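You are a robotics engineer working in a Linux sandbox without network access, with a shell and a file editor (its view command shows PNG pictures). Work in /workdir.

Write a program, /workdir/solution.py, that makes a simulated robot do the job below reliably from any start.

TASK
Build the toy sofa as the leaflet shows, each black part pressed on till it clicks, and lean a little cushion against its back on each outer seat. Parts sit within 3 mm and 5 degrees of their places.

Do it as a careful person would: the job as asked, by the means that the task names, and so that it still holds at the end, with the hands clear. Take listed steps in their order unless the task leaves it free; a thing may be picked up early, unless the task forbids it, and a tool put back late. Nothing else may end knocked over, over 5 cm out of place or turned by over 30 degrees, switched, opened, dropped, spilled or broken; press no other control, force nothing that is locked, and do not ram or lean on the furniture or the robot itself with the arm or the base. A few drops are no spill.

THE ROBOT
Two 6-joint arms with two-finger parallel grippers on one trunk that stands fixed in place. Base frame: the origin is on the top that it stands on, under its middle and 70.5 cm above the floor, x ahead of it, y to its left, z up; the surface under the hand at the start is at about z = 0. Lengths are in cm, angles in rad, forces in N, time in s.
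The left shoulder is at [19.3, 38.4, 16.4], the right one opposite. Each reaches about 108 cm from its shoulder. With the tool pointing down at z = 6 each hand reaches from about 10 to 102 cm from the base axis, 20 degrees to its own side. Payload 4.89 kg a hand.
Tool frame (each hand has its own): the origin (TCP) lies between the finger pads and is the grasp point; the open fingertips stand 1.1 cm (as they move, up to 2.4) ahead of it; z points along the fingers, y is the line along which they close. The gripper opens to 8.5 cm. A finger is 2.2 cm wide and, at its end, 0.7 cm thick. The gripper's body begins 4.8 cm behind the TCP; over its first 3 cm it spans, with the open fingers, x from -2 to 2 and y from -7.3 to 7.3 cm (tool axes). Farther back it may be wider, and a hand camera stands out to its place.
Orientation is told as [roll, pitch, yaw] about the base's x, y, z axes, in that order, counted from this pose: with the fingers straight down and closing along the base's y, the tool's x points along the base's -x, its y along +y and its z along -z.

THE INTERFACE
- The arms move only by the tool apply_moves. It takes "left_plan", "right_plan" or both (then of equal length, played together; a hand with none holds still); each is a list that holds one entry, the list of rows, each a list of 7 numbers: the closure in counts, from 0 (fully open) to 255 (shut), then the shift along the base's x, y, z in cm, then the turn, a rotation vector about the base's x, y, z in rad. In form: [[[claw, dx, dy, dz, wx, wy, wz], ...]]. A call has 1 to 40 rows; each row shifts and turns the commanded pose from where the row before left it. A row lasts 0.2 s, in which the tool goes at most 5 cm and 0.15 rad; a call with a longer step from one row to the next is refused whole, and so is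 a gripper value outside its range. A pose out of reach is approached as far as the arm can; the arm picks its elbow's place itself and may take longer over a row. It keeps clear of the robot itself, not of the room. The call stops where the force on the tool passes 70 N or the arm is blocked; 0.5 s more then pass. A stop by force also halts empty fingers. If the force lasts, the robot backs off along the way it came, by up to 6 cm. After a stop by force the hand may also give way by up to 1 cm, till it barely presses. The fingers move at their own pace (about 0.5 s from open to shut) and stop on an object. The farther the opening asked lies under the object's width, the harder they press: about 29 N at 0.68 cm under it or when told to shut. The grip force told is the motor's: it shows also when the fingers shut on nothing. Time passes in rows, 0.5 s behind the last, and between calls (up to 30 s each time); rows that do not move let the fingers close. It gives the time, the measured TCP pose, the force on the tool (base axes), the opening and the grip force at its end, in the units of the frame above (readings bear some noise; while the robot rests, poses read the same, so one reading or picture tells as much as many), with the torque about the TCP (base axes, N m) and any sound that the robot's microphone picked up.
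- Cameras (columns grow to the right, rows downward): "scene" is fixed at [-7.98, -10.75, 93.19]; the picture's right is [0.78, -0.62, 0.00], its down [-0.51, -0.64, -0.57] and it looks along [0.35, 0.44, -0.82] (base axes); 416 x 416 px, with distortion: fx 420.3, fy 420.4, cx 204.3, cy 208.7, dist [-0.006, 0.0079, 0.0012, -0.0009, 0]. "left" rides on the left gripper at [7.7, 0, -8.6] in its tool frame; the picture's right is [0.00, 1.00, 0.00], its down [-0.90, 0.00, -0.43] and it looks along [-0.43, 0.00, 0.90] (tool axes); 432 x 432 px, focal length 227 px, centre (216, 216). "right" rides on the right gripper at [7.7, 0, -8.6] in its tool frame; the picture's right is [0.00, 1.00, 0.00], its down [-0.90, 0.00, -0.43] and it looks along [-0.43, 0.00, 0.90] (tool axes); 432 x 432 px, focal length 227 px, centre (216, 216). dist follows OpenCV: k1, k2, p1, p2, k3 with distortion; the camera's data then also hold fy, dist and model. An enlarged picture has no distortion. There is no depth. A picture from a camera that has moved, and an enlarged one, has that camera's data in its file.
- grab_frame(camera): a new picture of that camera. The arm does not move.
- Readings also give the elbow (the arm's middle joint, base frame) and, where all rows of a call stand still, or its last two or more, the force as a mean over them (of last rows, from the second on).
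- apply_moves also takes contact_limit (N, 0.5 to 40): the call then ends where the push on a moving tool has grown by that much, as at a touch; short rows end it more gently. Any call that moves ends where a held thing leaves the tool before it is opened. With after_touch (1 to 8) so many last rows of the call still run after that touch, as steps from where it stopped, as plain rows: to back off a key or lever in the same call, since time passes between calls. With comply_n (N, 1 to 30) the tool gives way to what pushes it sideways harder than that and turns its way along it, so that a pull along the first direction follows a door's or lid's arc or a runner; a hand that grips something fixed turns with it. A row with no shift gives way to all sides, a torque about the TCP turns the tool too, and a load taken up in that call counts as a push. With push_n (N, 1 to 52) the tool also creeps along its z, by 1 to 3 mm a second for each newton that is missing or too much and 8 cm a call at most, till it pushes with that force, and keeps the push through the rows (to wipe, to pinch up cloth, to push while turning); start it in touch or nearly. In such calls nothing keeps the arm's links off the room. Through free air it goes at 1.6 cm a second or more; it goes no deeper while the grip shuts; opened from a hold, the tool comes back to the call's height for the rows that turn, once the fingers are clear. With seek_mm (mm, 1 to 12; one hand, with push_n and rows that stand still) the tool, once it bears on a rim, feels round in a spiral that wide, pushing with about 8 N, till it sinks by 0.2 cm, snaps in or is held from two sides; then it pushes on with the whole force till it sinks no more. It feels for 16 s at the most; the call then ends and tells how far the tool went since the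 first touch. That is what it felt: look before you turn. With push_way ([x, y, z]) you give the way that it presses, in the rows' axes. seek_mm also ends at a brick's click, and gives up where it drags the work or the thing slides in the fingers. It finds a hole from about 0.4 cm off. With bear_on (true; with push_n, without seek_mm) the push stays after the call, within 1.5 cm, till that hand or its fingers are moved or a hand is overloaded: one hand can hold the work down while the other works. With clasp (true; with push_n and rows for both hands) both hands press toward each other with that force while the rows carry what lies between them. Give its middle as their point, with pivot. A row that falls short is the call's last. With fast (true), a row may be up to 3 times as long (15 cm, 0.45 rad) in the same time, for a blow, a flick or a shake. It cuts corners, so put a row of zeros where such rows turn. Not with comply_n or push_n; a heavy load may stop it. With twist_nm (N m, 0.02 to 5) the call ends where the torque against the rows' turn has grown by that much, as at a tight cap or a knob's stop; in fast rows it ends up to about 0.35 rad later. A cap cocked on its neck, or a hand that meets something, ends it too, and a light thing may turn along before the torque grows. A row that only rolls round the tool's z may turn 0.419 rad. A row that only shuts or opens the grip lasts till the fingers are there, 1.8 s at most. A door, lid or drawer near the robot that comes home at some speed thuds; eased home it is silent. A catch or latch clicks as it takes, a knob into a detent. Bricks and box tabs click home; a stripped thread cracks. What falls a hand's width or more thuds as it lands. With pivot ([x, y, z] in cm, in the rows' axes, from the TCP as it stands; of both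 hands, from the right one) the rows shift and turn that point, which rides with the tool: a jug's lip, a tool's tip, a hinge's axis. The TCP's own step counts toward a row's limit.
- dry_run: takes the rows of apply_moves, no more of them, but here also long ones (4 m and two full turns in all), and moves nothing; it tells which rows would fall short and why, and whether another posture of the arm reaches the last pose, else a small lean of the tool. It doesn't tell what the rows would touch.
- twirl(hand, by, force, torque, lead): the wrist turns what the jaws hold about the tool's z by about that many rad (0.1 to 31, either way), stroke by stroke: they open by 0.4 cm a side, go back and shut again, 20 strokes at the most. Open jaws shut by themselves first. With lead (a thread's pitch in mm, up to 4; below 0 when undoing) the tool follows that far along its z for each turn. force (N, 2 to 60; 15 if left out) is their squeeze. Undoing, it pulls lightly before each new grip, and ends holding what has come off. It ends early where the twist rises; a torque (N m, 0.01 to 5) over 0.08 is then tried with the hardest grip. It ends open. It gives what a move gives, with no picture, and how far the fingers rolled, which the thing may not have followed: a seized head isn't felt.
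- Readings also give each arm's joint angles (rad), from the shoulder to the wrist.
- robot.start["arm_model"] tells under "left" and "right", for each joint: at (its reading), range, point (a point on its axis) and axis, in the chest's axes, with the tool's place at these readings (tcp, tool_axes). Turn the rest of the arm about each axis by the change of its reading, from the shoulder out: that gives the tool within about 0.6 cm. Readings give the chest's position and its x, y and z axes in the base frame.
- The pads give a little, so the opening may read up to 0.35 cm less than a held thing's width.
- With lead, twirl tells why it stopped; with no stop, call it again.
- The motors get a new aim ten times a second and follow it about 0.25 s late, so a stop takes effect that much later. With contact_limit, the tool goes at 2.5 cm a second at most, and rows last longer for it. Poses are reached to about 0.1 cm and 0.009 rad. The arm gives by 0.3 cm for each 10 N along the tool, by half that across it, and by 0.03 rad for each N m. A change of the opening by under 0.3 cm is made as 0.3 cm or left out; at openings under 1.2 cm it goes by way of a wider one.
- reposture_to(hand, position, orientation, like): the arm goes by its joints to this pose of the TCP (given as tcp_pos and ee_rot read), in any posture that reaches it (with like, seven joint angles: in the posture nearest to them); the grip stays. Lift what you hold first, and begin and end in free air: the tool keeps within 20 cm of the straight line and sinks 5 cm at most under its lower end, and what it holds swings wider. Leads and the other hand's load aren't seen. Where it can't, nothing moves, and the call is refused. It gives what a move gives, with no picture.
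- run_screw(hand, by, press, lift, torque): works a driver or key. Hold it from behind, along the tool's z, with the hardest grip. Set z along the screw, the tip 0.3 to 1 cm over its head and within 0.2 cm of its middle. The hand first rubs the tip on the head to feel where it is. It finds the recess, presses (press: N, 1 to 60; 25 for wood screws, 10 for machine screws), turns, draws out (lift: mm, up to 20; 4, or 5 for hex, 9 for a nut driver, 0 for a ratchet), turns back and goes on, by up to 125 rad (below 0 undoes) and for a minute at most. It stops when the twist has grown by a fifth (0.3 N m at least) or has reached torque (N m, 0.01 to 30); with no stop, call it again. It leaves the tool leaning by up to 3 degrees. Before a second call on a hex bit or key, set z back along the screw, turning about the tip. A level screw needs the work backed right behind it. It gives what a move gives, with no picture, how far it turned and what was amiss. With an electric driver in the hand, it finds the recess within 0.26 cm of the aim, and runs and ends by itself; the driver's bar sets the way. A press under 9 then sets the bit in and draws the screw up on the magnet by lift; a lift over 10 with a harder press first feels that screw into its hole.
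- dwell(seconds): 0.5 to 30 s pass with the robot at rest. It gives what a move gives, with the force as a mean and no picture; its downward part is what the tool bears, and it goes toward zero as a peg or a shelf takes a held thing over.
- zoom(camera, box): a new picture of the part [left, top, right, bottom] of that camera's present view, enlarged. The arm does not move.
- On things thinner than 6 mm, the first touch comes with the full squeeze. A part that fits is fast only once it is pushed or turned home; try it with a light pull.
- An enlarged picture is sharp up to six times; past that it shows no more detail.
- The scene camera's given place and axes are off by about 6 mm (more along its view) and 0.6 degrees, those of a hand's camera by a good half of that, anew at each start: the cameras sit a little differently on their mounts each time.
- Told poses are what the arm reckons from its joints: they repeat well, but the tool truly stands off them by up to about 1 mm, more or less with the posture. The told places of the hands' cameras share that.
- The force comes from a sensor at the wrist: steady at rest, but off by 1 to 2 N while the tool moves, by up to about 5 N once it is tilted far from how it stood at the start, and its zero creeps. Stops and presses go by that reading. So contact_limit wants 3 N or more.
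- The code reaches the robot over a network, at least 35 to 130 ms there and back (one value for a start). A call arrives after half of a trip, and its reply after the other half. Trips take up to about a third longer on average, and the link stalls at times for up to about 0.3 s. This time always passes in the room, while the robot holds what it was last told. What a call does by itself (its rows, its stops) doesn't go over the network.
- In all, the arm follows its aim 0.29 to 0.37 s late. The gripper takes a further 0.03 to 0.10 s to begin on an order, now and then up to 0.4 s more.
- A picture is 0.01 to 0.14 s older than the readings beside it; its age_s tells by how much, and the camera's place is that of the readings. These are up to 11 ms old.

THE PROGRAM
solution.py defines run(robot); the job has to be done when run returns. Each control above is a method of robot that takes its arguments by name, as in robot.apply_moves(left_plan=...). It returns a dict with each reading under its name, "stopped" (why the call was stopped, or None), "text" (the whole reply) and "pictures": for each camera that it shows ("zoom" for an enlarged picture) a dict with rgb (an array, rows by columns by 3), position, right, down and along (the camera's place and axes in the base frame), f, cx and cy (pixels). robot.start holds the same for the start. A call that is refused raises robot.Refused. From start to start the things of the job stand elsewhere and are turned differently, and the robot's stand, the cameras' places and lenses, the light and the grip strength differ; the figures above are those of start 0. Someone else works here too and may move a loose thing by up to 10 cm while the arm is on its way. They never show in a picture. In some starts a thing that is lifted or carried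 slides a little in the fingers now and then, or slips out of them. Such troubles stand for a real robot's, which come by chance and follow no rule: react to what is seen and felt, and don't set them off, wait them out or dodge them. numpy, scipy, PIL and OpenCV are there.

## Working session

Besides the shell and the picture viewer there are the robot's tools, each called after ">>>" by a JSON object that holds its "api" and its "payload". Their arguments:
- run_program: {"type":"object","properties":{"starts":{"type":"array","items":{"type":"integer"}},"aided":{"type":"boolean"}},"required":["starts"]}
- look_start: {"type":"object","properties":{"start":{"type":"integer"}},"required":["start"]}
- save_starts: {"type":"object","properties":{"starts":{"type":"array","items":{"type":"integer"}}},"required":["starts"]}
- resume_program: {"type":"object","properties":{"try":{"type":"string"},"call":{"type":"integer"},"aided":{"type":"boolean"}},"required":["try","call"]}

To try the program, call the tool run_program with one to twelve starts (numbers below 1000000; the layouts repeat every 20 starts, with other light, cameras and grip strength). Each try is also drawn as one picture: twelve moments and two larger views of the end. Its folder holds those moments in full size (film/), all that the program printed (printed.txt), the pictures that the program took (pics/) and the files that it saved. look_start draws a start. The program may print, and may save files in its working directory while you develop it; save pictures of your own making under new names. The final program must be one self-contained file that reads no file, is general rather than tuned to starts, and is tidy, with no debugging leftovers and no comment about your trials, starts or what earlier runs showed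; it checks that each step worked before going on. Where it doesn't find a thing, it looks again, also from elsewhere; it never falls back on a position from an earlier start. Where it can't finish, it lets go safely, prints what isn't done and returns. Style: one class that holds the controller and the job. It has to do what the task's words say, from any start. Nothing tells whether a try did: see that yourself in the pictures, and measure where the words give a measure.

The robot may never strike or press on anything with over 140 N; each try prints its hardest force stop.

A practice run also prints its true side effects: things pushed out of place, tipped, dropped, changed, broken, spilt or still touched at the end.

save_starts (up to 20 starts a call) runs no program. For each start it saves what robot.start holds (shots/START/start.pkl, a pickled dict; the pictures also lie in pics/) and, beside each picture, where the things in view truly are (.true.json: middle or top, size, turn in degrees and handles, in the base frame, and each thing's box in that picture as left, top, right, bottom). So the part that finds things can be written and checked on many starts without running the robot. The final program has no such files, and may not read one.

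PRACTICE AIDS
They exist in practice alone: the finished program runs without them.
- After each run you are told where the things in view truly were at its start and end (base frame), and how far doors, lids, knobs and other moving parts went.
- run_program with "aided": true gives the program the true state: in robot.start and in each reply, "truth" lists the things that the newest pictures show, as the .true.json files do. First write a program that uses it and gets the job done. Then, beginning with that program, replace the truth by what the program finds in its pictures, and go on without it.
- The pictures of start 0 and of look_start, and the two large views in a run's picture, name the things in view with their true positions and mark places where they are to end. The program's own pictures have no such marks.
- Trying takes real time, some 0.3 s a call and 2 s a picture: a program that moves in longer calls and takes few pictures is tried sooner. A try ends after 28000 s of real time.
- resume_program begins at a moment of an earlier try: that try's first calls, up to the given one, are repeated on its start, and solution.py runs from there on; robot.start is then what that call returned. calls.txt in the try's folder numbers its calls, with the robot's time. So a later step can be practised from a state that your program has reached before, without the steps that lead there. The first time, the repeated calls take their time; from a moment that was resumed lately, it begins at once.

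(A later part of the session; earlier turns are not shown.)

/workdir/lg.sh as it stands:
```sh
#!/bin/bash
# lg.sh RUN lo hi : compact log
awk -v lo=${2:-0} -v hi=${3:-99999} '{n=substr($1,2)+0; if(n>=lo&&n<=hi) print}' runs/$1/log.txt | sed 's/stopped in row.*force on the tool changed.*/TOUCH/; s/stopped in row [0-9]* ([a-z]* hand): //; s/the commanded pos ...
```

>>> {"api": "run_program", "payload": {"starts": [20,21,22,23,25,26,29,30,37]}}

```text
start 20: the program ran to its end; ended at 774 s after 434 calls; force stops 0; side effects: none; picture: runs/025_start20/film.png
truly, at the start (base frame, cm): toy sofa frame middle [30.6, 30.7, 1.8], turned -156.0 degrees; toy cushion middle [47.5, 16.5, 2.8], turned -90.0 degrees; toy cushion middle [47.5, 9.1, 2.8], turned -90.0 degrees; toy sofa seat middle [23.4, 11.4, 1.5], turned -86.0 degrees; toy sofa seat middle [32.1, 14.2, 1.5], turned -89.0 degrees; toy sofa seat middle [40.8, 11.4, 1.5], turned -92.0 degrees; toy sofa arm middle [6.5, 75.3, 1.1], turned -174.0 degrees; toy sofa arm middle [22.6, 44.7, 1.1], turned -131.0 degrees; toy sofa back middle [33.0, 62.5, 4.2], turned -90.0 degrees; toy head roll middle [23.7, 57.6, 1.7], turned 127.0 degrees; yellow stacking ring middle [50.0, -2.5, 6.1], turned -90.0 degrees; orange stacking ring middle [50.0, -2.5, 4.3], turned -90.0 degrees; teal fish ball middle [47.8, 68.4, 5.2], turned -90.0 degrees; green stacking ring middle [36.5, -1.5, 0.9], turned -90.0 degrees; red stacking ring middle [50.0, -2.5, 2.5], turned -90.0 degrees; tray of sofa arms middle [28.0, 62.5, 0.7], turned -90.0 degrees
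truly, at the end (base frame, cm): toy sofa frame middle [30.5, 30.6, 1.8], turned -157.0 degrees; toy cushion middle [25.8, 27.1, 6.7], turned -157.0 degrees; toy cushion middle [36.4, 31.6, 6.7], turned -157.0 degrees; toy sofa seat middle [30.3, 31.2, 3.4], turned -67.0 degrees; toy sofa seat middle [35.6, 33.4, 3.4], turned -68.0 degrees; toy sofa seat middle [24.9, 29.0, 3.4], turned 23.0 degrees; toy sofa arm middle [39.3, 35.5, 4.7], turned -157.0 degrees; toy sofa arm middle [20.9, 27.8, 4.7], turned 23.0 degrees; toy sofa back middle [31.8, 27.4, 6.1], turned -157.0 degrees; toy head roll middle [31.8, 27.4, 10.2], turned 23.0 degrees
truly, parts that move: shape sorter lid turns from 0 (shut) to 115 (open) degrees: -0 at the start, -0 to -0 on the way, -0 at the end; left birch drawer slides from 0 (shut) to 304 (open) mm: 0 at the start, 0 to 0 on the way, 0 at the end; top grey drawer slides from 0 (shut) to 296 (open) mm: 0 at the start, 0 to 0 on the way, 0 at the end; middle grey drawer slides from 0 (shut) to 296 (open) mm: 0 at the start, 0 to 0 on the way, 0 at the end
Trying the middle seat anew: the seat does not go onto its pegs.
Trying the middle seat anew: the fingers did not close on the seat as planned.
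The sofa is built.

start 21: the program ran to its end; ended at 651 s after 350 calls; force stops 0; side effects: none; picture: runs/025_start21/film.png
truly, at the start (base frame, cm): toy sofa frame middle [24.3, -1.2, 1.8], turned -135.0 degrees; toy cushion middle [42.5, -18.5, 2.8], turned -90.0 degrees; toy cushion middle [42.5, -25.9, 2.8], turned -90.0 degrees; toy sofa seat middle [18.4, -23.6, 1.5], turned -86.0 degrees; toy sofa seat middle [27.1, -20.8, 1.5], turned -89.0 degrees; toy sofa seat middle [35.8, -23.6, 1.5], turned -92.0 degrees; toy sofa arm middle [23.0, 34.8, 1.6], turned 85.0 degrees; toy sofa arm middle [20.8, 20.3, 2.8], turned -99.0 degrees; toy sofa back middle [29.3, 28.9, 4.2], turned -89.0 degrees; toy head roll middle [20.4, 26.0, 1.7], turned 43.0 degrees; grey plush raccoon middle [66.9, 27.6, 9.0]; red plush dog middle [66.7, 45.6, 10.3]; green and orange spiky ball middle [52.9, 31.9, 5.9], turned 11.0 degrees; toy sofa leaflet middle [59.0, -8.7, 13.3], turned -91.0 degrees; pink and blue spiky ball middle [48.5, 41.9, 5.9], turned 13.0 degrees; yellow stacking ring middle [45.0, -37.5, 6.1], turned -90.0 degrees
truly, at the end (base frame, cm): toy sofa frame middle [24.2, -1.5, 1.8], turned -135.0 degrees; toy cushion middle [21.1, -6.6, 6.7], turned -135.0 degrees; toy cushion middle [29.2, 1.5, 6.7], turned -135.0 degrees; toy sofa seat middle [23.8, -1.1, 3.4], turned 135.0 degrees; toy sofa seat middle [27.9, 3.0, 3.4], turned -45.0 degrees; toy sofa seat middle [19.7, -5.2, 3.4], turned -135.0 degrees; toy sofa arm middle [16.4, -7.8, 4.7], turned 45.0 degrees; toy sofa arm middle [30.4, 6.3, 4.7], turned 45.0 degrees; toy sofa back middle [26.7, -4.0, 6.1], turned -135.0 degrees; toy head roll middle [26.7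, -4.0, 10.2], turned -135.0 degrees
truly, parts that move: left birch drawer slides from 0 (shut) to 304 (open) mm: 0 at the start, 0 to 0 on the way, 0 at the end
Trying the right arm anew: the arm does not go onto its pegs.
The sofa is built.

start 22: the program ran to its end; ended at 631 s after 377 calls; force stops 0; side effects: none; picture: runs/025_start22/film.png
truly, at the start (base frame, cm): toy sofa frame middle [29.5, 2.4, 1.8], turned 168.0 degrees; toy cushion middle [42.5, -18.5, 2.8], turned -90.0 degrees; toy cushion middle [42.5, -25.9, 2.8], turned -90.0 degrees; toy sofa seat middle [19.1, -21.0, 1.5], turned 29.0 degrees; toy sofa seat middle [27.9, -18.5, 1.5], turned -176.0 degrees; toy sofa seat middle [35.8, -23.6, 1.5], turned -92.0 degrees; toy sofa arm middle [20.7, 40.5, 1.6], turned -112.0 degrees; toy sofa arm middle [20.0, 20.9, 1.6], turned -99.0 degrees; toy sofa back middle [28.4, 29.1, 4.2], turned -98.0 degrees; toy head roll middle [22.9, 28.2, 1.7], turned -39.0 degrees; toy sofa leaflet middle [59.2, -6.7, 13.3], turned -91.0 degrees; green and orange spiky ball middle [52.9, 31.9, 5.9], turned 11.0 degrees; teal fish ball middle [42.8, 33.4, 5.2], turned -90.0 degrees; grey plush raccoon middle [66.9, 27.6, 9.0]; pink and blue spiky ball middle [48.5, 41.9, 5.9], turned 13.0 degrees; clear scalloped dish middle [48.1, 35.8, 1.5], turned -90.0 degrees
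truly, at the end (base frame, cm): toy sofa frame middle [29.8, 2.3, 1.8], turned 167.0 degrees; toy cushion middle [23.8, 2.2, 6.7], turned 167.0 degrees; toy cushion middle [35.1, -0.4, 6.7], turned 167.0 degrees; toy sofa seat middle [24.3, 4.2, 3.4], turned 77.0 degrees; toy sofa seat middle [35.6, 1.6, 3.4], turned 166.0 degrees; toy sofa seat middle [30.0, 2.9, 3.4], turned -104.0 degrees; toy sofa arm middle [20.4, 5.6, 4.7], turned -13.0 degrees; toy sofa arm middle [39.8, 1.1, 4.7], turned 167.0 degrees; toy sofa back middle [29.0, -1.1, 6.1], turned -13.0 degrees; toy head roll middle [29.0, -1.1, 10.2], turned -13.0 degrees
truly, parts that move: top grey drawer slides from 0 (shut) to 296 (open) mm: 0 at the start, 0 to 0 on the way, 0 at the end; left birch drawer slides from 0 (shut) to 304 (open) mm: 0 at the start, 0 to 0 on the way, 0 at the end
Trying the left seat anew: the fingers touched something before they were round the seat.
The sofa is built.

start 23: the program ran to its end; ended at 686 s after 382 calls; force stops 0; side effects: none; picture: runs/025_start23/film.png
truly, at the start (base frame, cm): toy sofa frame middle [30.8, -0.3, 1.8], turned -90.0 degrees; toy cushion middle [43.4, -18.0, 2.8], turned -91.0 degrees; toy cushion middle [43.3, -25.4, 2.8], turned -91.0 degrees; toy sofa seat middle [20.6, -24.9, 1.5], turned 91.0 degrees; toy sofa seat middle [27.9, -20.1, 1.5], turned -90.0 degrees; toy sofa seat middle [37.3, -24.9, 1.5], turned -80.0 degrees; toy sofa arm middle [16.0, 9.9, 1.1], turned 178.0 degrees; toy sofa back middle [29.1, 31.0, 4.2], turned -93.0 degrees; toy head roll middle [21.4, 26.6, 1.7], turned 178.0 degrees; grey plush raccoon middle [66.9, 27.6, 9.0]; green and orange spiky ball middle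 [52.9, 31.9, 5.9], turned 11.0 degrees; yellow stacking ring middle [45.0, -37.5, 6.1], turned -90.0 degrees; orange stacking ring middle [45.0, -37.5, 4.3], turned -90.0 degrees; toy sofa leaflet middle [61.5, -6.2, 13.3], turned -88.0 degrees; red stacking ring middle [45.0, -37.5, 2.5], turned -90.0 degrees; ring stacker middle [45.0, -37.5, 7.2], turned -90.0 degrees
truly, at the end (base frame, cm): toy sofa frame middle [30.9, -0.1, 1.8], turned -90.0 degrees; toy cushion middle [32.3, -5.8, 6.7], turned -90.0 degrees; toy cushion middle [32.3, 5.7, 6.7], turned -90.0 degrees; toy sofa seat middle [30.3, -0.1, 3.4], turned 180.0 degrees; toy sofa seat middle [30.3, -5.9, 3.4], turned 180.0 degrees; toy sofa seat middle [30.4, 5.7, 3.4], turned 0.0 degrees; toy sofa arm middle [29.8, -10.0, 4.7], turned -90.0 degrees; toy sofa arm middle [29.9, 9.9, 4.7], turned 90.0 degrees; toy sofa back middle [34.4, -0.1, 6.1], turned 90.0 degrees; toy head roll middle [34.4, -0.1, 10.2], turned 89.0 degrees
Trying the middle seat anew: the fingers touched something before they were round the seat.
Trying the left arm anew: the left hand was stopped: stopped in row 5 (left hand): the held thing left the tool; the commanded pose is now the measured one.
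The sofa is built.

start 25: the program ran to its end; ended at 537 s after 316 calls; force stops 0; side effects: none; picture: runs/025_start25/film.png
truly, at the start (base frame, cm): toy sofa frame middle [31.8, 6.9, 1.8], turned -102.0 degrees; toy cushion middle [47.5, -13.5, 2.8], turned -90.0 degrees; toy cushion middle [47.5, -20.9, 2.8], turned -90.0 degrees; toy sofa seat middle [23.4, -18.6, 1.5], turned -86.0 degrees; toy sofa seat middle [32.1, -15.8, 1.5], turned -89.0 degrees; toy sofa seat middle [40.8, -18.6, 1.5], turned -92.0 degrees; toy sofa arm middle [24.8, 44.1, 1.6], turned 104.0 degrees; toy sofa arm middle [16.8, 15.4, 1.1], turned 77.0 degrees; toy sofa back middle [34.7, 34.5, 4.2], turned -88.0 degrees; toy head roll middle [27.6, 37.2, 1.7], turned -16.0 degrees; toy sofa leaflet middle [65.4, -3.4, 13.3], turned -86.0 degrees; green and orange spiky ball middle [57.9, 36.9, 5.9], turned 11.0 degrees; teal fish ball middle [47.8, 38.4, 5.2], turned -90.0 degrees; pink and blue spiky ball middle [53.6, 46.9, 5.9], turned 13.0 degrees; grey plush raccoon middle [72.0, 32.6, 9.0]; clear scalloped dish middle [53.1, 40.8, 1.5], turned -90.0 degrees
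truly, at the end (base frame, cm): toy sofa frame middle [31.7, 6.9, 1.8], turned -101.0 degrees; toy cushion middle [32.0, 1.1, 6.7], turned -101.0 degrees; toy cushion middle [34.2, 12.3, 6.7], turned -101.0 degrees; toy sofa seat middle [31.1, 7.0, 3.4], turned -11.0 degrees; toy sofa seat middle [32.3, 12.7, 3.4], turned -102.0 degrees; toy sofa seat middle [30.0, 1.4, 3.4], turned 79.0 degrees; toy sofa arm middle [32.6, 16.9, 4.7], turned -102.0 degrees; toy sofa arm middle [28.7, -2.6, 4.7], turned 79.0 degrees; toy sofa back middle [35.1, 6.2, 6.1], turned -101.0 degrees; toy head roll middle [35.1, 6.2, 10.2], turned -101.0 degrees
The sofa is built.

start 26: the program ran to its end; ended at 544 s after 311 calls; force stops 0; side effects: none; picture: runs/025_start26/film.png
truly, at the start (base frame, cm): toy sofa frame middle [36.8, 2.7, 1.8], turned -35.0 degrees; toy cushion middle [47.5, -18.5, 2.8], turned -90.0 degrees; toy cushion middle [47.5, -25.9, 2.8], turned -90.0 degrees; toy sofa seat middle [23.8, -24.6, 1.5], turned -96.0 degrees; toy sofa seat middle [32.8, -18.8, 1.5], turned -11.0 degrees; toy sofa seat middle [40.8, -23.6, 1.5], turned -92.0 degrees; toy sofa arm middle [25.5, 37.5, 2.8], turned -80.0 degrees; toy sofa arm middle [24.9, 19.7, 1.6], turned 172.0 degrees; toy sofa back middle [34.5, 29.3, 4.2], turned -88.0 degrees; toy head roll middle [27.9, 31.5, 1.7], turned -65.0 degrees; red plush dog middle [71.7, 45.6, 10.3]; grey plush raccoon middle [71.9, 27.6, 9.0]; green and orange spiky ball middle [57.9, 31.9, 5.9], turned 11.0 degrees; pink and blue spiky ball middle [53.5, 41.9, 5.9], turned 13.0 degrees; teal fish ball middle [47.8, 33.4, 5.2], turned -90.0 degrees; clear scalloped dish middle [53.1, 35.8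, 1.5], turned -90.0 degrees
truly, at the end (base frame, cm): toy sofa frame middle [36.6, 2.6, 1.8], turned -36.0 degrees; toy cushion middle [42.1, 0.5, 6.7], turned -36.0 degrees; toy cushion middle [32.8, 7.2, 6.7], turned -36.0 degrees; toy sofa seat middle [36.2, 2.1, 3.4], turned 55.0 degrees; toy sofa seat middle [31.5, 5.5, 3.4], turned -36.0 degrees; toy sofa seat middle [41.0, -1.2, 3.4], turned 144.0 degrees; toy sofa arm middle [44.1, -4.0, 4.7], turned 144.0 degrees; toy sofa arm middle [27.9, 7.5, 4.7], turned 144.0 degrees; toy sofa back middle [38.6, 5.5, 6.1], turned -36.0 degrees; toy head roll middle [38.6, 5.5, 10.2], turned -36.0 degrees
The sofa is built.

start 29: the program ran to its end; ended at 777 s after 454 calls; force stops 0; side effects: none; picture: runs/025_start29/film.png
truly, at the start (base frame, cm): toy sofa frame middle [31.9, 5.8, 1.8], turned 88.0 degrees; toy cushion middle [47.0, -11.5, 2.8], turned -87.0 degrees; toy cushion middle [47.4, -18.9, 2.8], turned -87.0 degrees; toy sofa seat middle [23.6, -20.6, 1.5], turned 179.0 degrees; toy sofa seat middle [31.7, -14.7, 1.5], turned -86.0 degrees; toy sofa seat middle [40.6, -17.0, 1.5], turned -89.0 degrees; toy sofa arm middle [22.1, 42.0, 1.6], turned 32.0 degrees; toy sofa arm middle [25.1, 26.0, 1.6], turned -95.0 degrees; toy sofa back middle [34.0, 34.4, 4.2], turned -82.0 degrees; toy head roll middle [25.1, 33.1, 1.7], turned -68.0 degrees; toy sofa leaflet middle [64.9, -1.3, 13.3], turned -87.0 degrees; pink and blue spiky ball middle [53.5, 46.9, 5.9], turned 13.0 degrees; green and orange spiky ball middle [57.9, 36.9, 5.9], turned 11.0 degrees; red plush dog middle [71.7, 50.6, 10.3]; teal fish ball middle [47.8, 38.4, 5.2], turned -90.0 degrees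; grey plush raccoon middle [71.9, 32.6, 9.0]
truly, at the end (base frame, cm): toy sofa frame middle [31.8, 6.2, 1.8], turned 89.0 degrees; toy cushion middle [30.5, 12.0, 6.7], turned 89.0 degrees; toy cushion middle [30.3, 0.6, 6.7], turned 89.0 degrees; toy sofa seat middle [32.4, 6.2, 3.4], turned 179.0 degrees; toy sofa seat middle [32.5, 12.0, 3.4], turned 179.0 degrees; toy sofa seat middle [32.3, 0.4, 3.4], turned -91.0 degrees; toy sofa arm middle [32.7, -3.7, 4.7], turned -92.0 degrees; toy sofa arm middle [33.1, 16.2, 4.7], turned -91.0 degrees; toy sofa back middle [28.3, 6.3, 6.1], turned -91.0 degrees; toy head roll middle [28.3, 6.3, 10.2], turned -91.0 degrees
Trying the middle seat anew: the seat does not go onto its pegs.
Trying the middle seat anew: the fingers touched something before they were round the seat.
Trying the back anew: the back does not go onto its pegs.
The sofa is built.

start 30: the program ran to its end; ended at 578 s after 319 calls; force stops 0; side effects: none; picture: runs/025_start30/film.png
truly, at the start (base frame, cm): toy sofa frame middle [26.4, 3.0, 1.8], turned -169.0 degrees; toy cushion middle [42.3, -16.9, 2.8], turned -95.0 degrees; toy cushion middle [41.6, -24.2, 2.8], turned -95.0 degrees; toy sofa seat middle [17.8, -19.7, 1.5], turned -91.0 degrees; toy sofa seat middle [26.8, -17.7, 1.5], turned -94.0 degrees; toy sofa seat middle [35.2, -21.3, 1.5], turned -97.0 degrees; toy sofa arm middle [20.5, 19.7, 1.6], turned 32.0 degrees; toy sofa arm middle [12.5, 25.8, 2.3], turned 175.0 degrees; toy sofa back middle [28.0, 27.5, 4.2], turned -90.0 degrees; toy head roll middle [19.0, 27.5, 1.7], turned -76.0 degrees; red plush dog middle [66.7, 45.6, 10.3]; grey plush raccoon middle [66.9, 27.6, 9.0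]; green and orange spiky ball middle [52.9, 31.9, 5.9], turned 11.0 degrees; toy sofa leaflet middle [58.4, -8.1, 13.3], turned -92.0 degrees; yellow stacking ring middle [45.0, -37.5, 6.1], turned -90.0 degrees; orange stacking ring middle [45.0, -37.5, 4.3], turned -90.0 degrees
truly, at the end (base frame, cm): toy sofa frame middle [26.4, 2.9, 1.8], turned -169.0 degrees; toy cushion middle [20.9, 0.4, 6.7], turned -169.0 degrees; toy cushion middle [32.4, 2.6, 6.7], turned -169.0 degrees; toy sofa seat middle [26.3, 3.5, 3.4], turned 101.0 degrees; toy sofa seat middle [31.9, 4.6, 3.4], turned -79.0 degrees; toy sofa seat middle [20.6, 2.4, 3.4], turned 11.0 degrees; toy sofa arm middle [35.9, 5.9, 4.7], turned -169.0 degrees; toy sofa arm middle [16.4, 2.1, 4.7], turned -169.0 degrees; toy sofa back middle [27.0, -0.5, 6.1], turned -169.0 degrees; toy head roll middle [27.0, -0.5, 10.2], turned 11.0 degrees
truly, parts that move: top grey drawer slides from 0 (shut) to 296 (open) mm: 0 at the start, 0 to 0 on the way, 0 at the end; left birch drawer slides from 0 (shut) to 304 (open) mm: 0 at the start, 0 to 0 on the way, 0 at the end
The sofa is built.

start 37: the program ran to its end; ended at 573 s after 313 calls; force stops 0; side effects: none; picture: runs/025_start37/film.png
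truly, at the start (base frame, cm): toy sofa frame middle [24.8, 39.9, 1.8], turned -73.0 degrees; toy cushion middle [42.5, 21.5, 2.8], turned -90.0 degrees; toy cushion middle [42.5, 14.1, 2.8], turned -90.0 degrees; toy sofa seat middle [18.4, 16.4, 1.5], turned -86.0 degrees; toy sofa seat middle [27.1, 19.2, 1.5], turned -89.0 degrees; toy sofa seat middle [35.8, 16.4, 1.5], turned -92.0 degrees; toy sofa arm middle [11.9, 79.4, 2.3], turned -165.0 degrees; toy sofa arm middle [21.3, 76.8, 1.6], turned -124.0 degrees; toy sofa back middle [28.3, 70.7, 4.2], turned -87.0 degrees; toy head roll middle [23.0, 69.2, 1.7], turned -13.0 degrees; yellow stacking ring middle [45.0, 2.5, 6.1], turned -90.0 degrees; orange stacking ring middle [45.0, 2.5, 4.3], turned -90.0 degrees; shape sorter lid middle [41.3, -16.5, 8.9], turned to -0.0 degrees (shut 0.0, open 115.0); red stacking ring middle [45.0, 2.5, 2.5], turned -90.0 degrees; ring stacker middle [45.0, 2.5, 7.2], turned -90.0 degrees; green stacking ring middle [31.5, 3.5, 0.9], turned -90.0 degrees
truly, at the end (base frame, cm): toy sofa frame middle [24.3, 39.9, 1.8], turned -72.0 degrees; toy cushion middle [27.4, 34.9, 6.7], turned -73.0 degrees; toy cushion middle [23.9, 45.8, 6.7], turned -72.0 degrees; toy sofa seat middle [23.7, 39.7, 3.4], turned -162.0 degrees; toy sofa seat middle [25.5, 34.2, 3.4], turned -163.0 degrees; toy sofa seat middle [22.0, 45.2, 3.4], turned -163.0 degrees; toy sofa arm middle [20.2, 49.0, 4.7], turned 108.0 degrees; toy sofa arm middle [26.2, 30.1, 4.7], turned -72.0 degrees; toy sofa back middle [27.6, 41.0, 6.1], turned 108.0 degrees; toy head roll middle [27.6, 41.0, 10.2], turned -72.0 degrees
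truly, parts that move: shape sorter lid turns from 0 (shut) to 115 (open) degrees: -0 at the start, -0 to -0 on the way, -0 at the end; left birch drawer slides from 0 (shut) to 304 (open) mm: 0 at the start, 0 to 0 on the way, 0 at the end; top grey drawer slides from 0 (shut) to 296 (open) mm: 0 at the start, 0 to 0 on the way, 0 at the end; middle grey drawer slides from 0 (shut) to 296 (open) mm: 0 at the start, 0 to 0 on the way, 0 at the end
The sofa is built.
```

```bash
cd /workdir; for s in 20 21 22 23 29; do echo "== $s"; grep -n -B9 MISHAP runs/025_start$s/log.txt | cut -c1-190; done; grep -h '!!' runs/025_*/log.txt
```

```text
== 20
47-[108 218s] plan right cost 1.785 width 5.6 grasp [-0.    0.    1.26] [ 0.  0. -1.] tilts 0.0 0.0 to [30.44 31.31  3.4 ]
48-[109 218s] hover 72.0 0.917 [ 0.07  0.03 -0.02] 0.41
49-[112 224s] gripped 5.6 37.7 [-0.1, 0.8, 1.7] [-0.04 -0.    0.03]
50-[116 232s] check frame 352.0 0.94 [ 0.02 -0.01 -0.  ] 0.051
51-[117 232s] in hand 40.8 0.89 0.95 [-0.1   0.04 -0.1 ] 0.14 5.6
52-[120 235s] in hand 30.6 0.91 0.93 [-0.1   0.03 -0.13] 0.053 5.6
53-[121 235s] check frame 183.0 0.95 [-0.03  0.03 -0.  ] 0.02
54-[123 239s] lowered [0.02 0.03 1.08] [-0.3, -1.4, 2.2] stopped in row 9 (right hand): the force on the tool changed by as much as was asked; the commanded pose now lies on the row's line, 
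55-[124 256s] seek [-0.05  0.57  0.93] ['the right tool went since the first touch: [-0.04, 0.55, -0.13]']
56:[124 256s] MISHAP the seat does not go onto its pegs 
57-[128 266s] in hand 21.6 0.77 0.77 [-0.07  0.02 -0.24] 0.077 5.6
58-[130 270s] lowered [-0.03 -0.01  0.59] [-0.7, -0.7, 1.9] stopped in row 9 (right hand): the force on the tool changed by as much as was asked; the commanded pose now lies on the row's lin
59-[133 276s] ===== middle seat
60-[136 278s] stock [23.52 11.47] ba2(33.0,62.5,3.8)0.86 se2(23.4,11.5,1.5)0.99 cu2(47.6,16.4,2.8)0.90 he2(23.7,57.6,1.7)0.91 cu2(47.6,9.0,2.8)0.89 ar0(22.6,44.7,1.6)0.86 ar0(6.7,75.1,1.6)0.
61-[142 288s] propped 0.93 0.91 [23.41 11.54  1.45] 1.022
62-[142 288s] inspected seat [23.41 11.54  1.48] top [-0. -0.  1.] x [-1.   -0.07 -0.  ] proof 2.243 score 0.986
63-[144 291s] plan right cost 1.85 width 5.6 grasp [-0.    0.    1.26] [ 0.  0. -1.] tilts 0.0 0.0 to [30.43 31.33  3.4 ]
64-[145 291s] hover 90.0 0.989 [-0.01 -0.01 -0.01] 0.435
65-[148 296s] gripped 4.6 0.1 [-0.3, 0.2, 2.3] [ 0.01  0.01 -0.05]
66:[148 296s] MISHAP the fingers did not close on the seat as planned 
== 21
80-[178 351s] plan right cost 1.554 width 6.6 grasp [-0.    0.    1.23] [ 0.  0. -1.] tilts 0.0 0.0 to [30.61  6.54  4.7 ]
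81-[179 351s] hover 50.6 0.941 [-0.02 -0.04 -0.01] 0.044
82-[182 357s] gripped 6.59 29.3 [0.3, -0.5, 0.5] [ 0.04 -0.02  0.09]
83-[186 362s] check frame 306.0 0.96 [ 0.03 -0.05 -0.  ] 0.18
84-[187 362s] in hand 38.4 0.92 0.97 [-0.03 -0.01 -0.04] 0.072 6.59
85-[190 364s] in hand 38.4 0.94 0.98 [-0.02 -0.01  0.01] 0.105 6.59
86-[191 364s] check frame 215.0 0.96 [-0.05 -0.02 -0.01] 0.047
87-[193 369s] lowered [0.01 0.01 0.97] [-0.4, -1.6, 0.4] stopped in row 8 (right hand): the force on the tool changed by as much as was asked; the commanded pose now lies on the row's line, 
88-[194 386s] seek [-0.22 -0.51  0.94] ['the right tool went since the first touch: [-0.22, -0.52, 0.0]']
89:[194 386s] MISHAP the arm does not go onto its pegs 
== 22
14-[48 88s] stock [ 31.   -19.64] cu2(42.5,-18.6,2.8)0.98 cu2(42.5,-25.9,2.8)0.92 se2(19.2,-20.9,1.5)0.87 se2(27.9,-18.5,1.5)0.86 se2(35.8,-23.6,1.5)0.86
15-[54 107s] stock [22.   31.36] ba2(28.4,28.9,3.8)0.90 cu2(42.5,-18.6,2.8)0.98 cu2(42.5,-25.9,2.8)0.92 he2(22.9,28.0,1.7)0.92 se2(19.2,-20.9,1.5)0.87 se2(27.9,-18.5,1.5)0.86 se2(35.8,-23.6,
16-[54 107s] tray [(0.65, array([ 29.9, -22.3]), 0.0), (0.37, array([ 26.9, -22.3]), 0.0)]
17-[54 107s] tray [(0.63, array([23.32, 29.65]), 81.0), (0.52, array([19.72, 34.75]), 171.0)]
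18-[54 107s] ===== left seat
19-[59 144s] stock [ 19.19 -20.95] ba2(28.4,28.9,3.8)0.90 se2(19.1,-21.0,1.5)1.00 cu2(42.5,-18.6,2.8)0.98 cu2(42.5,-25.9,2.8)0.92 he2(22.9,28.0,1.7)0.92 se2(27.9,-18.5,1.5)0.86 se2(35.8,-23.
20-[59 144s] inspected seat [ 19.11 -20.99   1.49] top [0. 0. 1.] x [-0.87 -0.49  0.  ] proof 0.833 score 0.997
21-[61 148s] plan left cost 2.238 width 5.6 grasp [-0.5   0.    1.26] [ 0.  0. -1.] tilts 0.0 0.0 to [24.    4.18  3.4 ]
22-[62 148s] hover 89.0 0.978 [-0.03 -0.02 -0.03] 0.743
23:[64 152s] MISHAP the fingers touched something before they were round the seat 
== 23
41-[97 215s] check frame 190.8 0.96 [-0.02  0.1  -0.  ] 0.077
42-[99 220s] lowered [ 0.04 -0.02  0.86] [-0.4, -0.1, 0.6] stopped in row 8 (left hand): the force on the tool changed by as much as was asked; the commanded pose now lies on the row's line,
43-[100 223s]   > stopped in row 4 (left hand): it sank and bears again, or is held from two sides; the commanded pose is now th snap 
44-[100 223s] seek [-0.01  0.11 -0.08] ['the left tool went since the first touch: [-0.04, 0.13, -0.94]']
45-[102 226s] ===== middle seat
46-[107 232s] stock [ 20.6 -24.9] ba2(29.0,31.0,3.8)0.89 cu2(43.4,-17.9,2.8)0.99 he2(21.3,26.6,1.7)0.97 cu2(43.3,-25.4,2.8)0.96 se2(20.6,-25.0,1.5)0.85 ar0(16.0,10.1,1.6)0.74 ar0(4.8,12.7,1.
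47-[107 232s] inspected seat [ 20.61 -24.97   1.5 ] top [0. 0. 1.] x [-1.   -0.02  0.  ] proof 0.742 score 0.852
48-[109 237s] plan left cost 1.827 width 5.6 grasp [0.   0.   1.26] [ 0. -0. -1.] tilts 0.0 0.0 to [30.18 -0.24  3.4 ]
49-[110 237s] hover 75.8 0.865 [-0.02  0.01 -0.01] 0.302
50:[112 241s] MISHAP the fingers touched something before they were round the seat 
--
72-[166 327s] in hand 28.6 0.09 0.99 [-0.07  0.04  0.67] 0.355 6.61
73-[168 332s] lowered [ 0.01 -0.03 -0.13] [0.3, 0.2, 1.0] stopped in row 12 (left hand): the force on the tool changed by as much as was asked; the commanded pose now lies on the row's line,
74-[170 336s] ===== left arm
75-[173 338s] stock [ 22.95 -21.64] ba2(29.0,31.0,3.8)0.89 ar0(22.9,-21.7,1.6)1.00 cu2(43.4,-17.9,2.8)0.99 he2(21.3,26.6,1.7)0.97 cu2(43.3,-25.4,2.8)0.96 ar0(4.8,12.7,1.6)0.73
76-[176 341s] inspected arm [ 22.9  -21.7    1.59] top [ 1.  0. -0.] x [0. 0. 1.] proof 1.0 score 0.997
77-[178 345s] plan left cost 4.052 width 6.6 grasp [1.22 0.   1.22] [-0.71  0.   -0.71] tilts 0.785 0.785 to [ 29.68 -10.11   4.7 ]
78-[179 345s] hover 71.0 1.0 [-0.05  0.01 -0.03] 0.195
79-[182 351s] gripped 6.61 28.1 [0.1, 0.7, 1.7] [ 0.05  0.04 -0.1 ]
80-[183 352s]   > stopped in row 5 (left hand): the held thing left the tool; the commanded pose is now the measured one None 
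81:[183 352s] MISHAP the left hand was stopped: stopped in row 5 (left hand): the held thing left the tool; the commanded pose is now the measured one 
== 29
48-[112 219s] plan left cost 2.768 width 5.6 grasp [0.   0.44 1.63] [ 0.   -0.26 -0.97] tilts 0.115 0.262 to [32.46  5.86  3.4 ]
49-[113 219s] hover 67.6 0.639 [ 0.02  0.27 -0.  ] 0.43
50-[116 225s] gripped 5.65 38.5 [-0.1, 0.2, 1.2] [-0.06 -0.02  0.1 ]
51-[120 230s] check frame 356.0 0.92 [ 0.1  -0.01 -0.  ] 0.122
52-[121 230s] in hand 30.8 0.69 0.64 [-0.03 -0.02  0.01] 0.071 5.65
53-[124 233s] in hand 34.8 0.6 0.57 [-0.05 -0.02 -0.09] 0.117 5.65
54-[125 233s] check frame 168.0 0.97 [-0.02 -0.02 -0.01] 0.056
55-[127 236s] lowered [-0.01 -0.08  1.68] [0.8, -1.0, 1.4] stopped in row 4 (left hand): the force on the tool changed by as much as was asked; the commanded pose now lies on the row's line,
56-[128 253s] seek [0.31 0.37 1.64] ['the left tool went since the first touch: [0.35, 0.44, -0.03]']
57:[128 253s] MISHAP the seat does not go onto its pegs 
58-[132 260s] in hand 37.6 0.69 0.57 [ 0.02 -0.03  0.02] 0.048 5.61
59-[134 264s] lowered [-0.02  0.05  0.  ] [-0.3, -1.0, 1.0] stopped in row 12 (left hand): the force on the tool changed by as much as was asked; the commanded pose now lies on the row's lin
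60-[137 270s] ===== middle seat
61-[140 272s] stock [ 23.64 -20.83] ba2(34.0,34.4,3.8)0.87 he2(25.2,33.1,1.7)0.95 cu2(47.0,-11.4,2.8)0.94 cu2(47.5,-18.8,2.8)0.89 ar0(25.2,26.0,1.6)0.81 ar0(22.0,42.2,1.6)0.76 se2(23.6,-21.1
62-[146 288s] propped 0.73 0.84 [ 23.55 -20.99   1.58] 13.301
63-[146 288s] inspected seat [ 23.55 -20.99   1.58] top [ 0.18 -0.15  0.97] x [-0.98 -0.02  0.18] proof 1.002 score 0.68
64-[148 294s] plan left cost 5.009 width 5.6 grasp [ 0.   -0.49  1.82] [ 0.    0.26 -0.97] tilts 0.209 0.262 to [32.53  5.82  3.4 ]
65-[149 294s] hover 70.8 0.506 [-0.02  0.09 -0.  ] 0.058
66:[151 297s] MISHAP the fingers touched something before they were round the seat 
--
133-[300 537s] inspected back [34.06 34.37  3.8 ] top [0. 0. 1.] x [ 0.15 -0.99  0.  ] proof 0.0 score 0.997
134-[305 553s] plan right cost 1.91 width 2.2 grasp [-0.    0.    2.07] [ 0.  0. -1.] tilts 0.0 0.0 to [28.19  6.45  5.7 ]
135-[306 553s] hover 96.2 0.769 [ 0.06  0.02 -0.01] 0.094
136-[309 559s] gripped 2.21 40.8 [0.7, -0.1, 0.6] [ 0.02 -0.03 -0.02]
137-[313 564s] check frame 311.2 0.85 [ 0.25 -0.01 -0.01] 0.087
138-[314 564s] in hand 44.4 0.61 0.61 [ 0.   -0.08  0.02] 0.309 2.21
139-[317 567s] in hand 29.4 0.29 0.32 [ 0.   -0.08  0.02] 0.309 2.21
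140-[318 567s] check frame 132.0 0.98 [-0.12 -0.01 -0.  ] 0.24
141-[320 570s] lowered [ 0.05 -0.04  2.53] [0.2, -1.9, 2.0] stopped in row 3 (right hand): the force on the tool changed by as much as was asked; the commanded pose now lies on the row's lin
142:[320 570s] MISHAP the back does not go onto its pegs 
```

```bash
cd /workdir && cat pk.py; python3 pk.py 025_start20:117,120,121,128 025_start21:187,190,191,198; ./lg.sh 025_start21 193 235 170; grep -n "^12[34] \|^19[34] " runs/025_start2[01]/calls.txt | cut -c1-300
```

```text
exec(open('dev.py').read())
ims=[]
for a in sys.argv[1:]:
    run,calls=a.split(':'); V={v.call:v for v in load_pics(run)}
    for c in calls.split(','):
        v=V[int(c)]; im=cv2.resize(gam(v.rgb[:,:,::-1].copy(),.6),(400,400),interpolation=cv2.INTER_AREA); cv2.putText(im,'%s %s %s'%(run[4:],c,v.hand),(4,16),0,.55,(0,0,255),1); ims.append(im)
while len(ims)%4: ims.append(ims[0]*0)
cv2.imwrite('v/a.png',np.vstack([np.hstack(ims[k:k+4]) for k in range(0,len(ims),4)]))
[193 369s] lowered [0.01 0.01 0.97] [-0.4, -1.6, 0.4] TOUCH
[194 386s] seek [-0.22 -0.51 0.94] [' [-0.22, -0.52, 0.0]']
[194 386s] MISHAP the arm does not go onto its pegs 
[198 391s] in hand 35.4 0.97 0.97 [-0.02 -0.01 -0.12] 0.173 6.59
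[200 396s] lowered [ 0.01 0.04 -0.01] [0.6, -1.4, 0.1] TOUCH
[203 403s] ===== right arm
[206 405s] stock [20.92 20.22] ba2(29.3,28.9,3.8)0.93 ar2(21.1,20.2,2.8)0.97 he2(20.5,26.0,1.7)0.99 cu2(42.5,-18.4,2.8)0.98 cu2(42.5,-25.8,2.8)0.94
[212 420s] propped 0.97 0.89 [21.07 20.26 2.71] 1.43
[212 420s] inspected arm [21.06 20.21 2.76] top [0. 0. 1.] x [-0.16 -0.99 0. ] proof 2.686 score 0.966
[214 425s] plan right cost 1.524 width 2.2 grasp [0. 0. 2.47] [ 0. -0. -1.] tilts 0.0 0.0 to [30.56 6.49 4.7 ]
[215 425s] hover 69.0 0.971 [ 0.01 0.02 -0.01] 0.161
[218 431s] gripped 2.21 30.0 [0.2, -1.6, 0.6] [-0.05 0. 0.04]
[222 439s] check frame 357.4 0.96 [-0.28 -0.2 -0.01] 0.306
[223 439s] in hand 27.6 0.84 0.9 [ 0.02 -0.06 0.03] 0.127 2.21
[226 442s] in hand 23.6 0.86 0.91 [ 0.01 -0.05 0.03] 0.1 2.21
[227 442s] check frame 183.2 0.91 [ 0.06 -0.05 -0.01] 0.042
[229 446s] lowered [-0.01 -0.05 1.01] [0.1, -1.4, 0.6] TOUCH
[230 454s] > it sank and bears again, or is held from two sides; snap 
[230 454s] seek [-0.34 0.11 -0.16] [' [-0.33, 0.15, -1.17]']
[232 457s] ===== back
[235 463s] stock [29.3 28.89] ba2(29.4,28.8,3.8)1.00 he2(20.5,26.0,1.7)0.99 cu2(42.5,-18.4,2.8)0.98 cu2(42.5,-25.8,2.8)0.94
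[235 463s] inspected back [29.42 28.84 3.8 ] top [0. 0. 1.] x [ 0.01 -1. 0. ] proof 0.0 score 0.999
runs/025_start20/calls.txt:123:123 239.0 s apply_moves
runs/025_start20/calls.txt:124:124 256.3 s apply_moves
runs/025_start20/calls.txt:193:193 363.0 s apply_moves
runs/025_start20/calls.txt:194:194 363.1 s zoom
runs/025_start21/calls.txt:123:123 243.0 s apply_moves
runs/025_start21/calls.txt:124:124 245.0 s apply_moves
runs/025_start21/calls.txt:193:193 368.6 s apply_moves
runs/025_start21/calls.txt:194:194 386.0 s apply_moves
```

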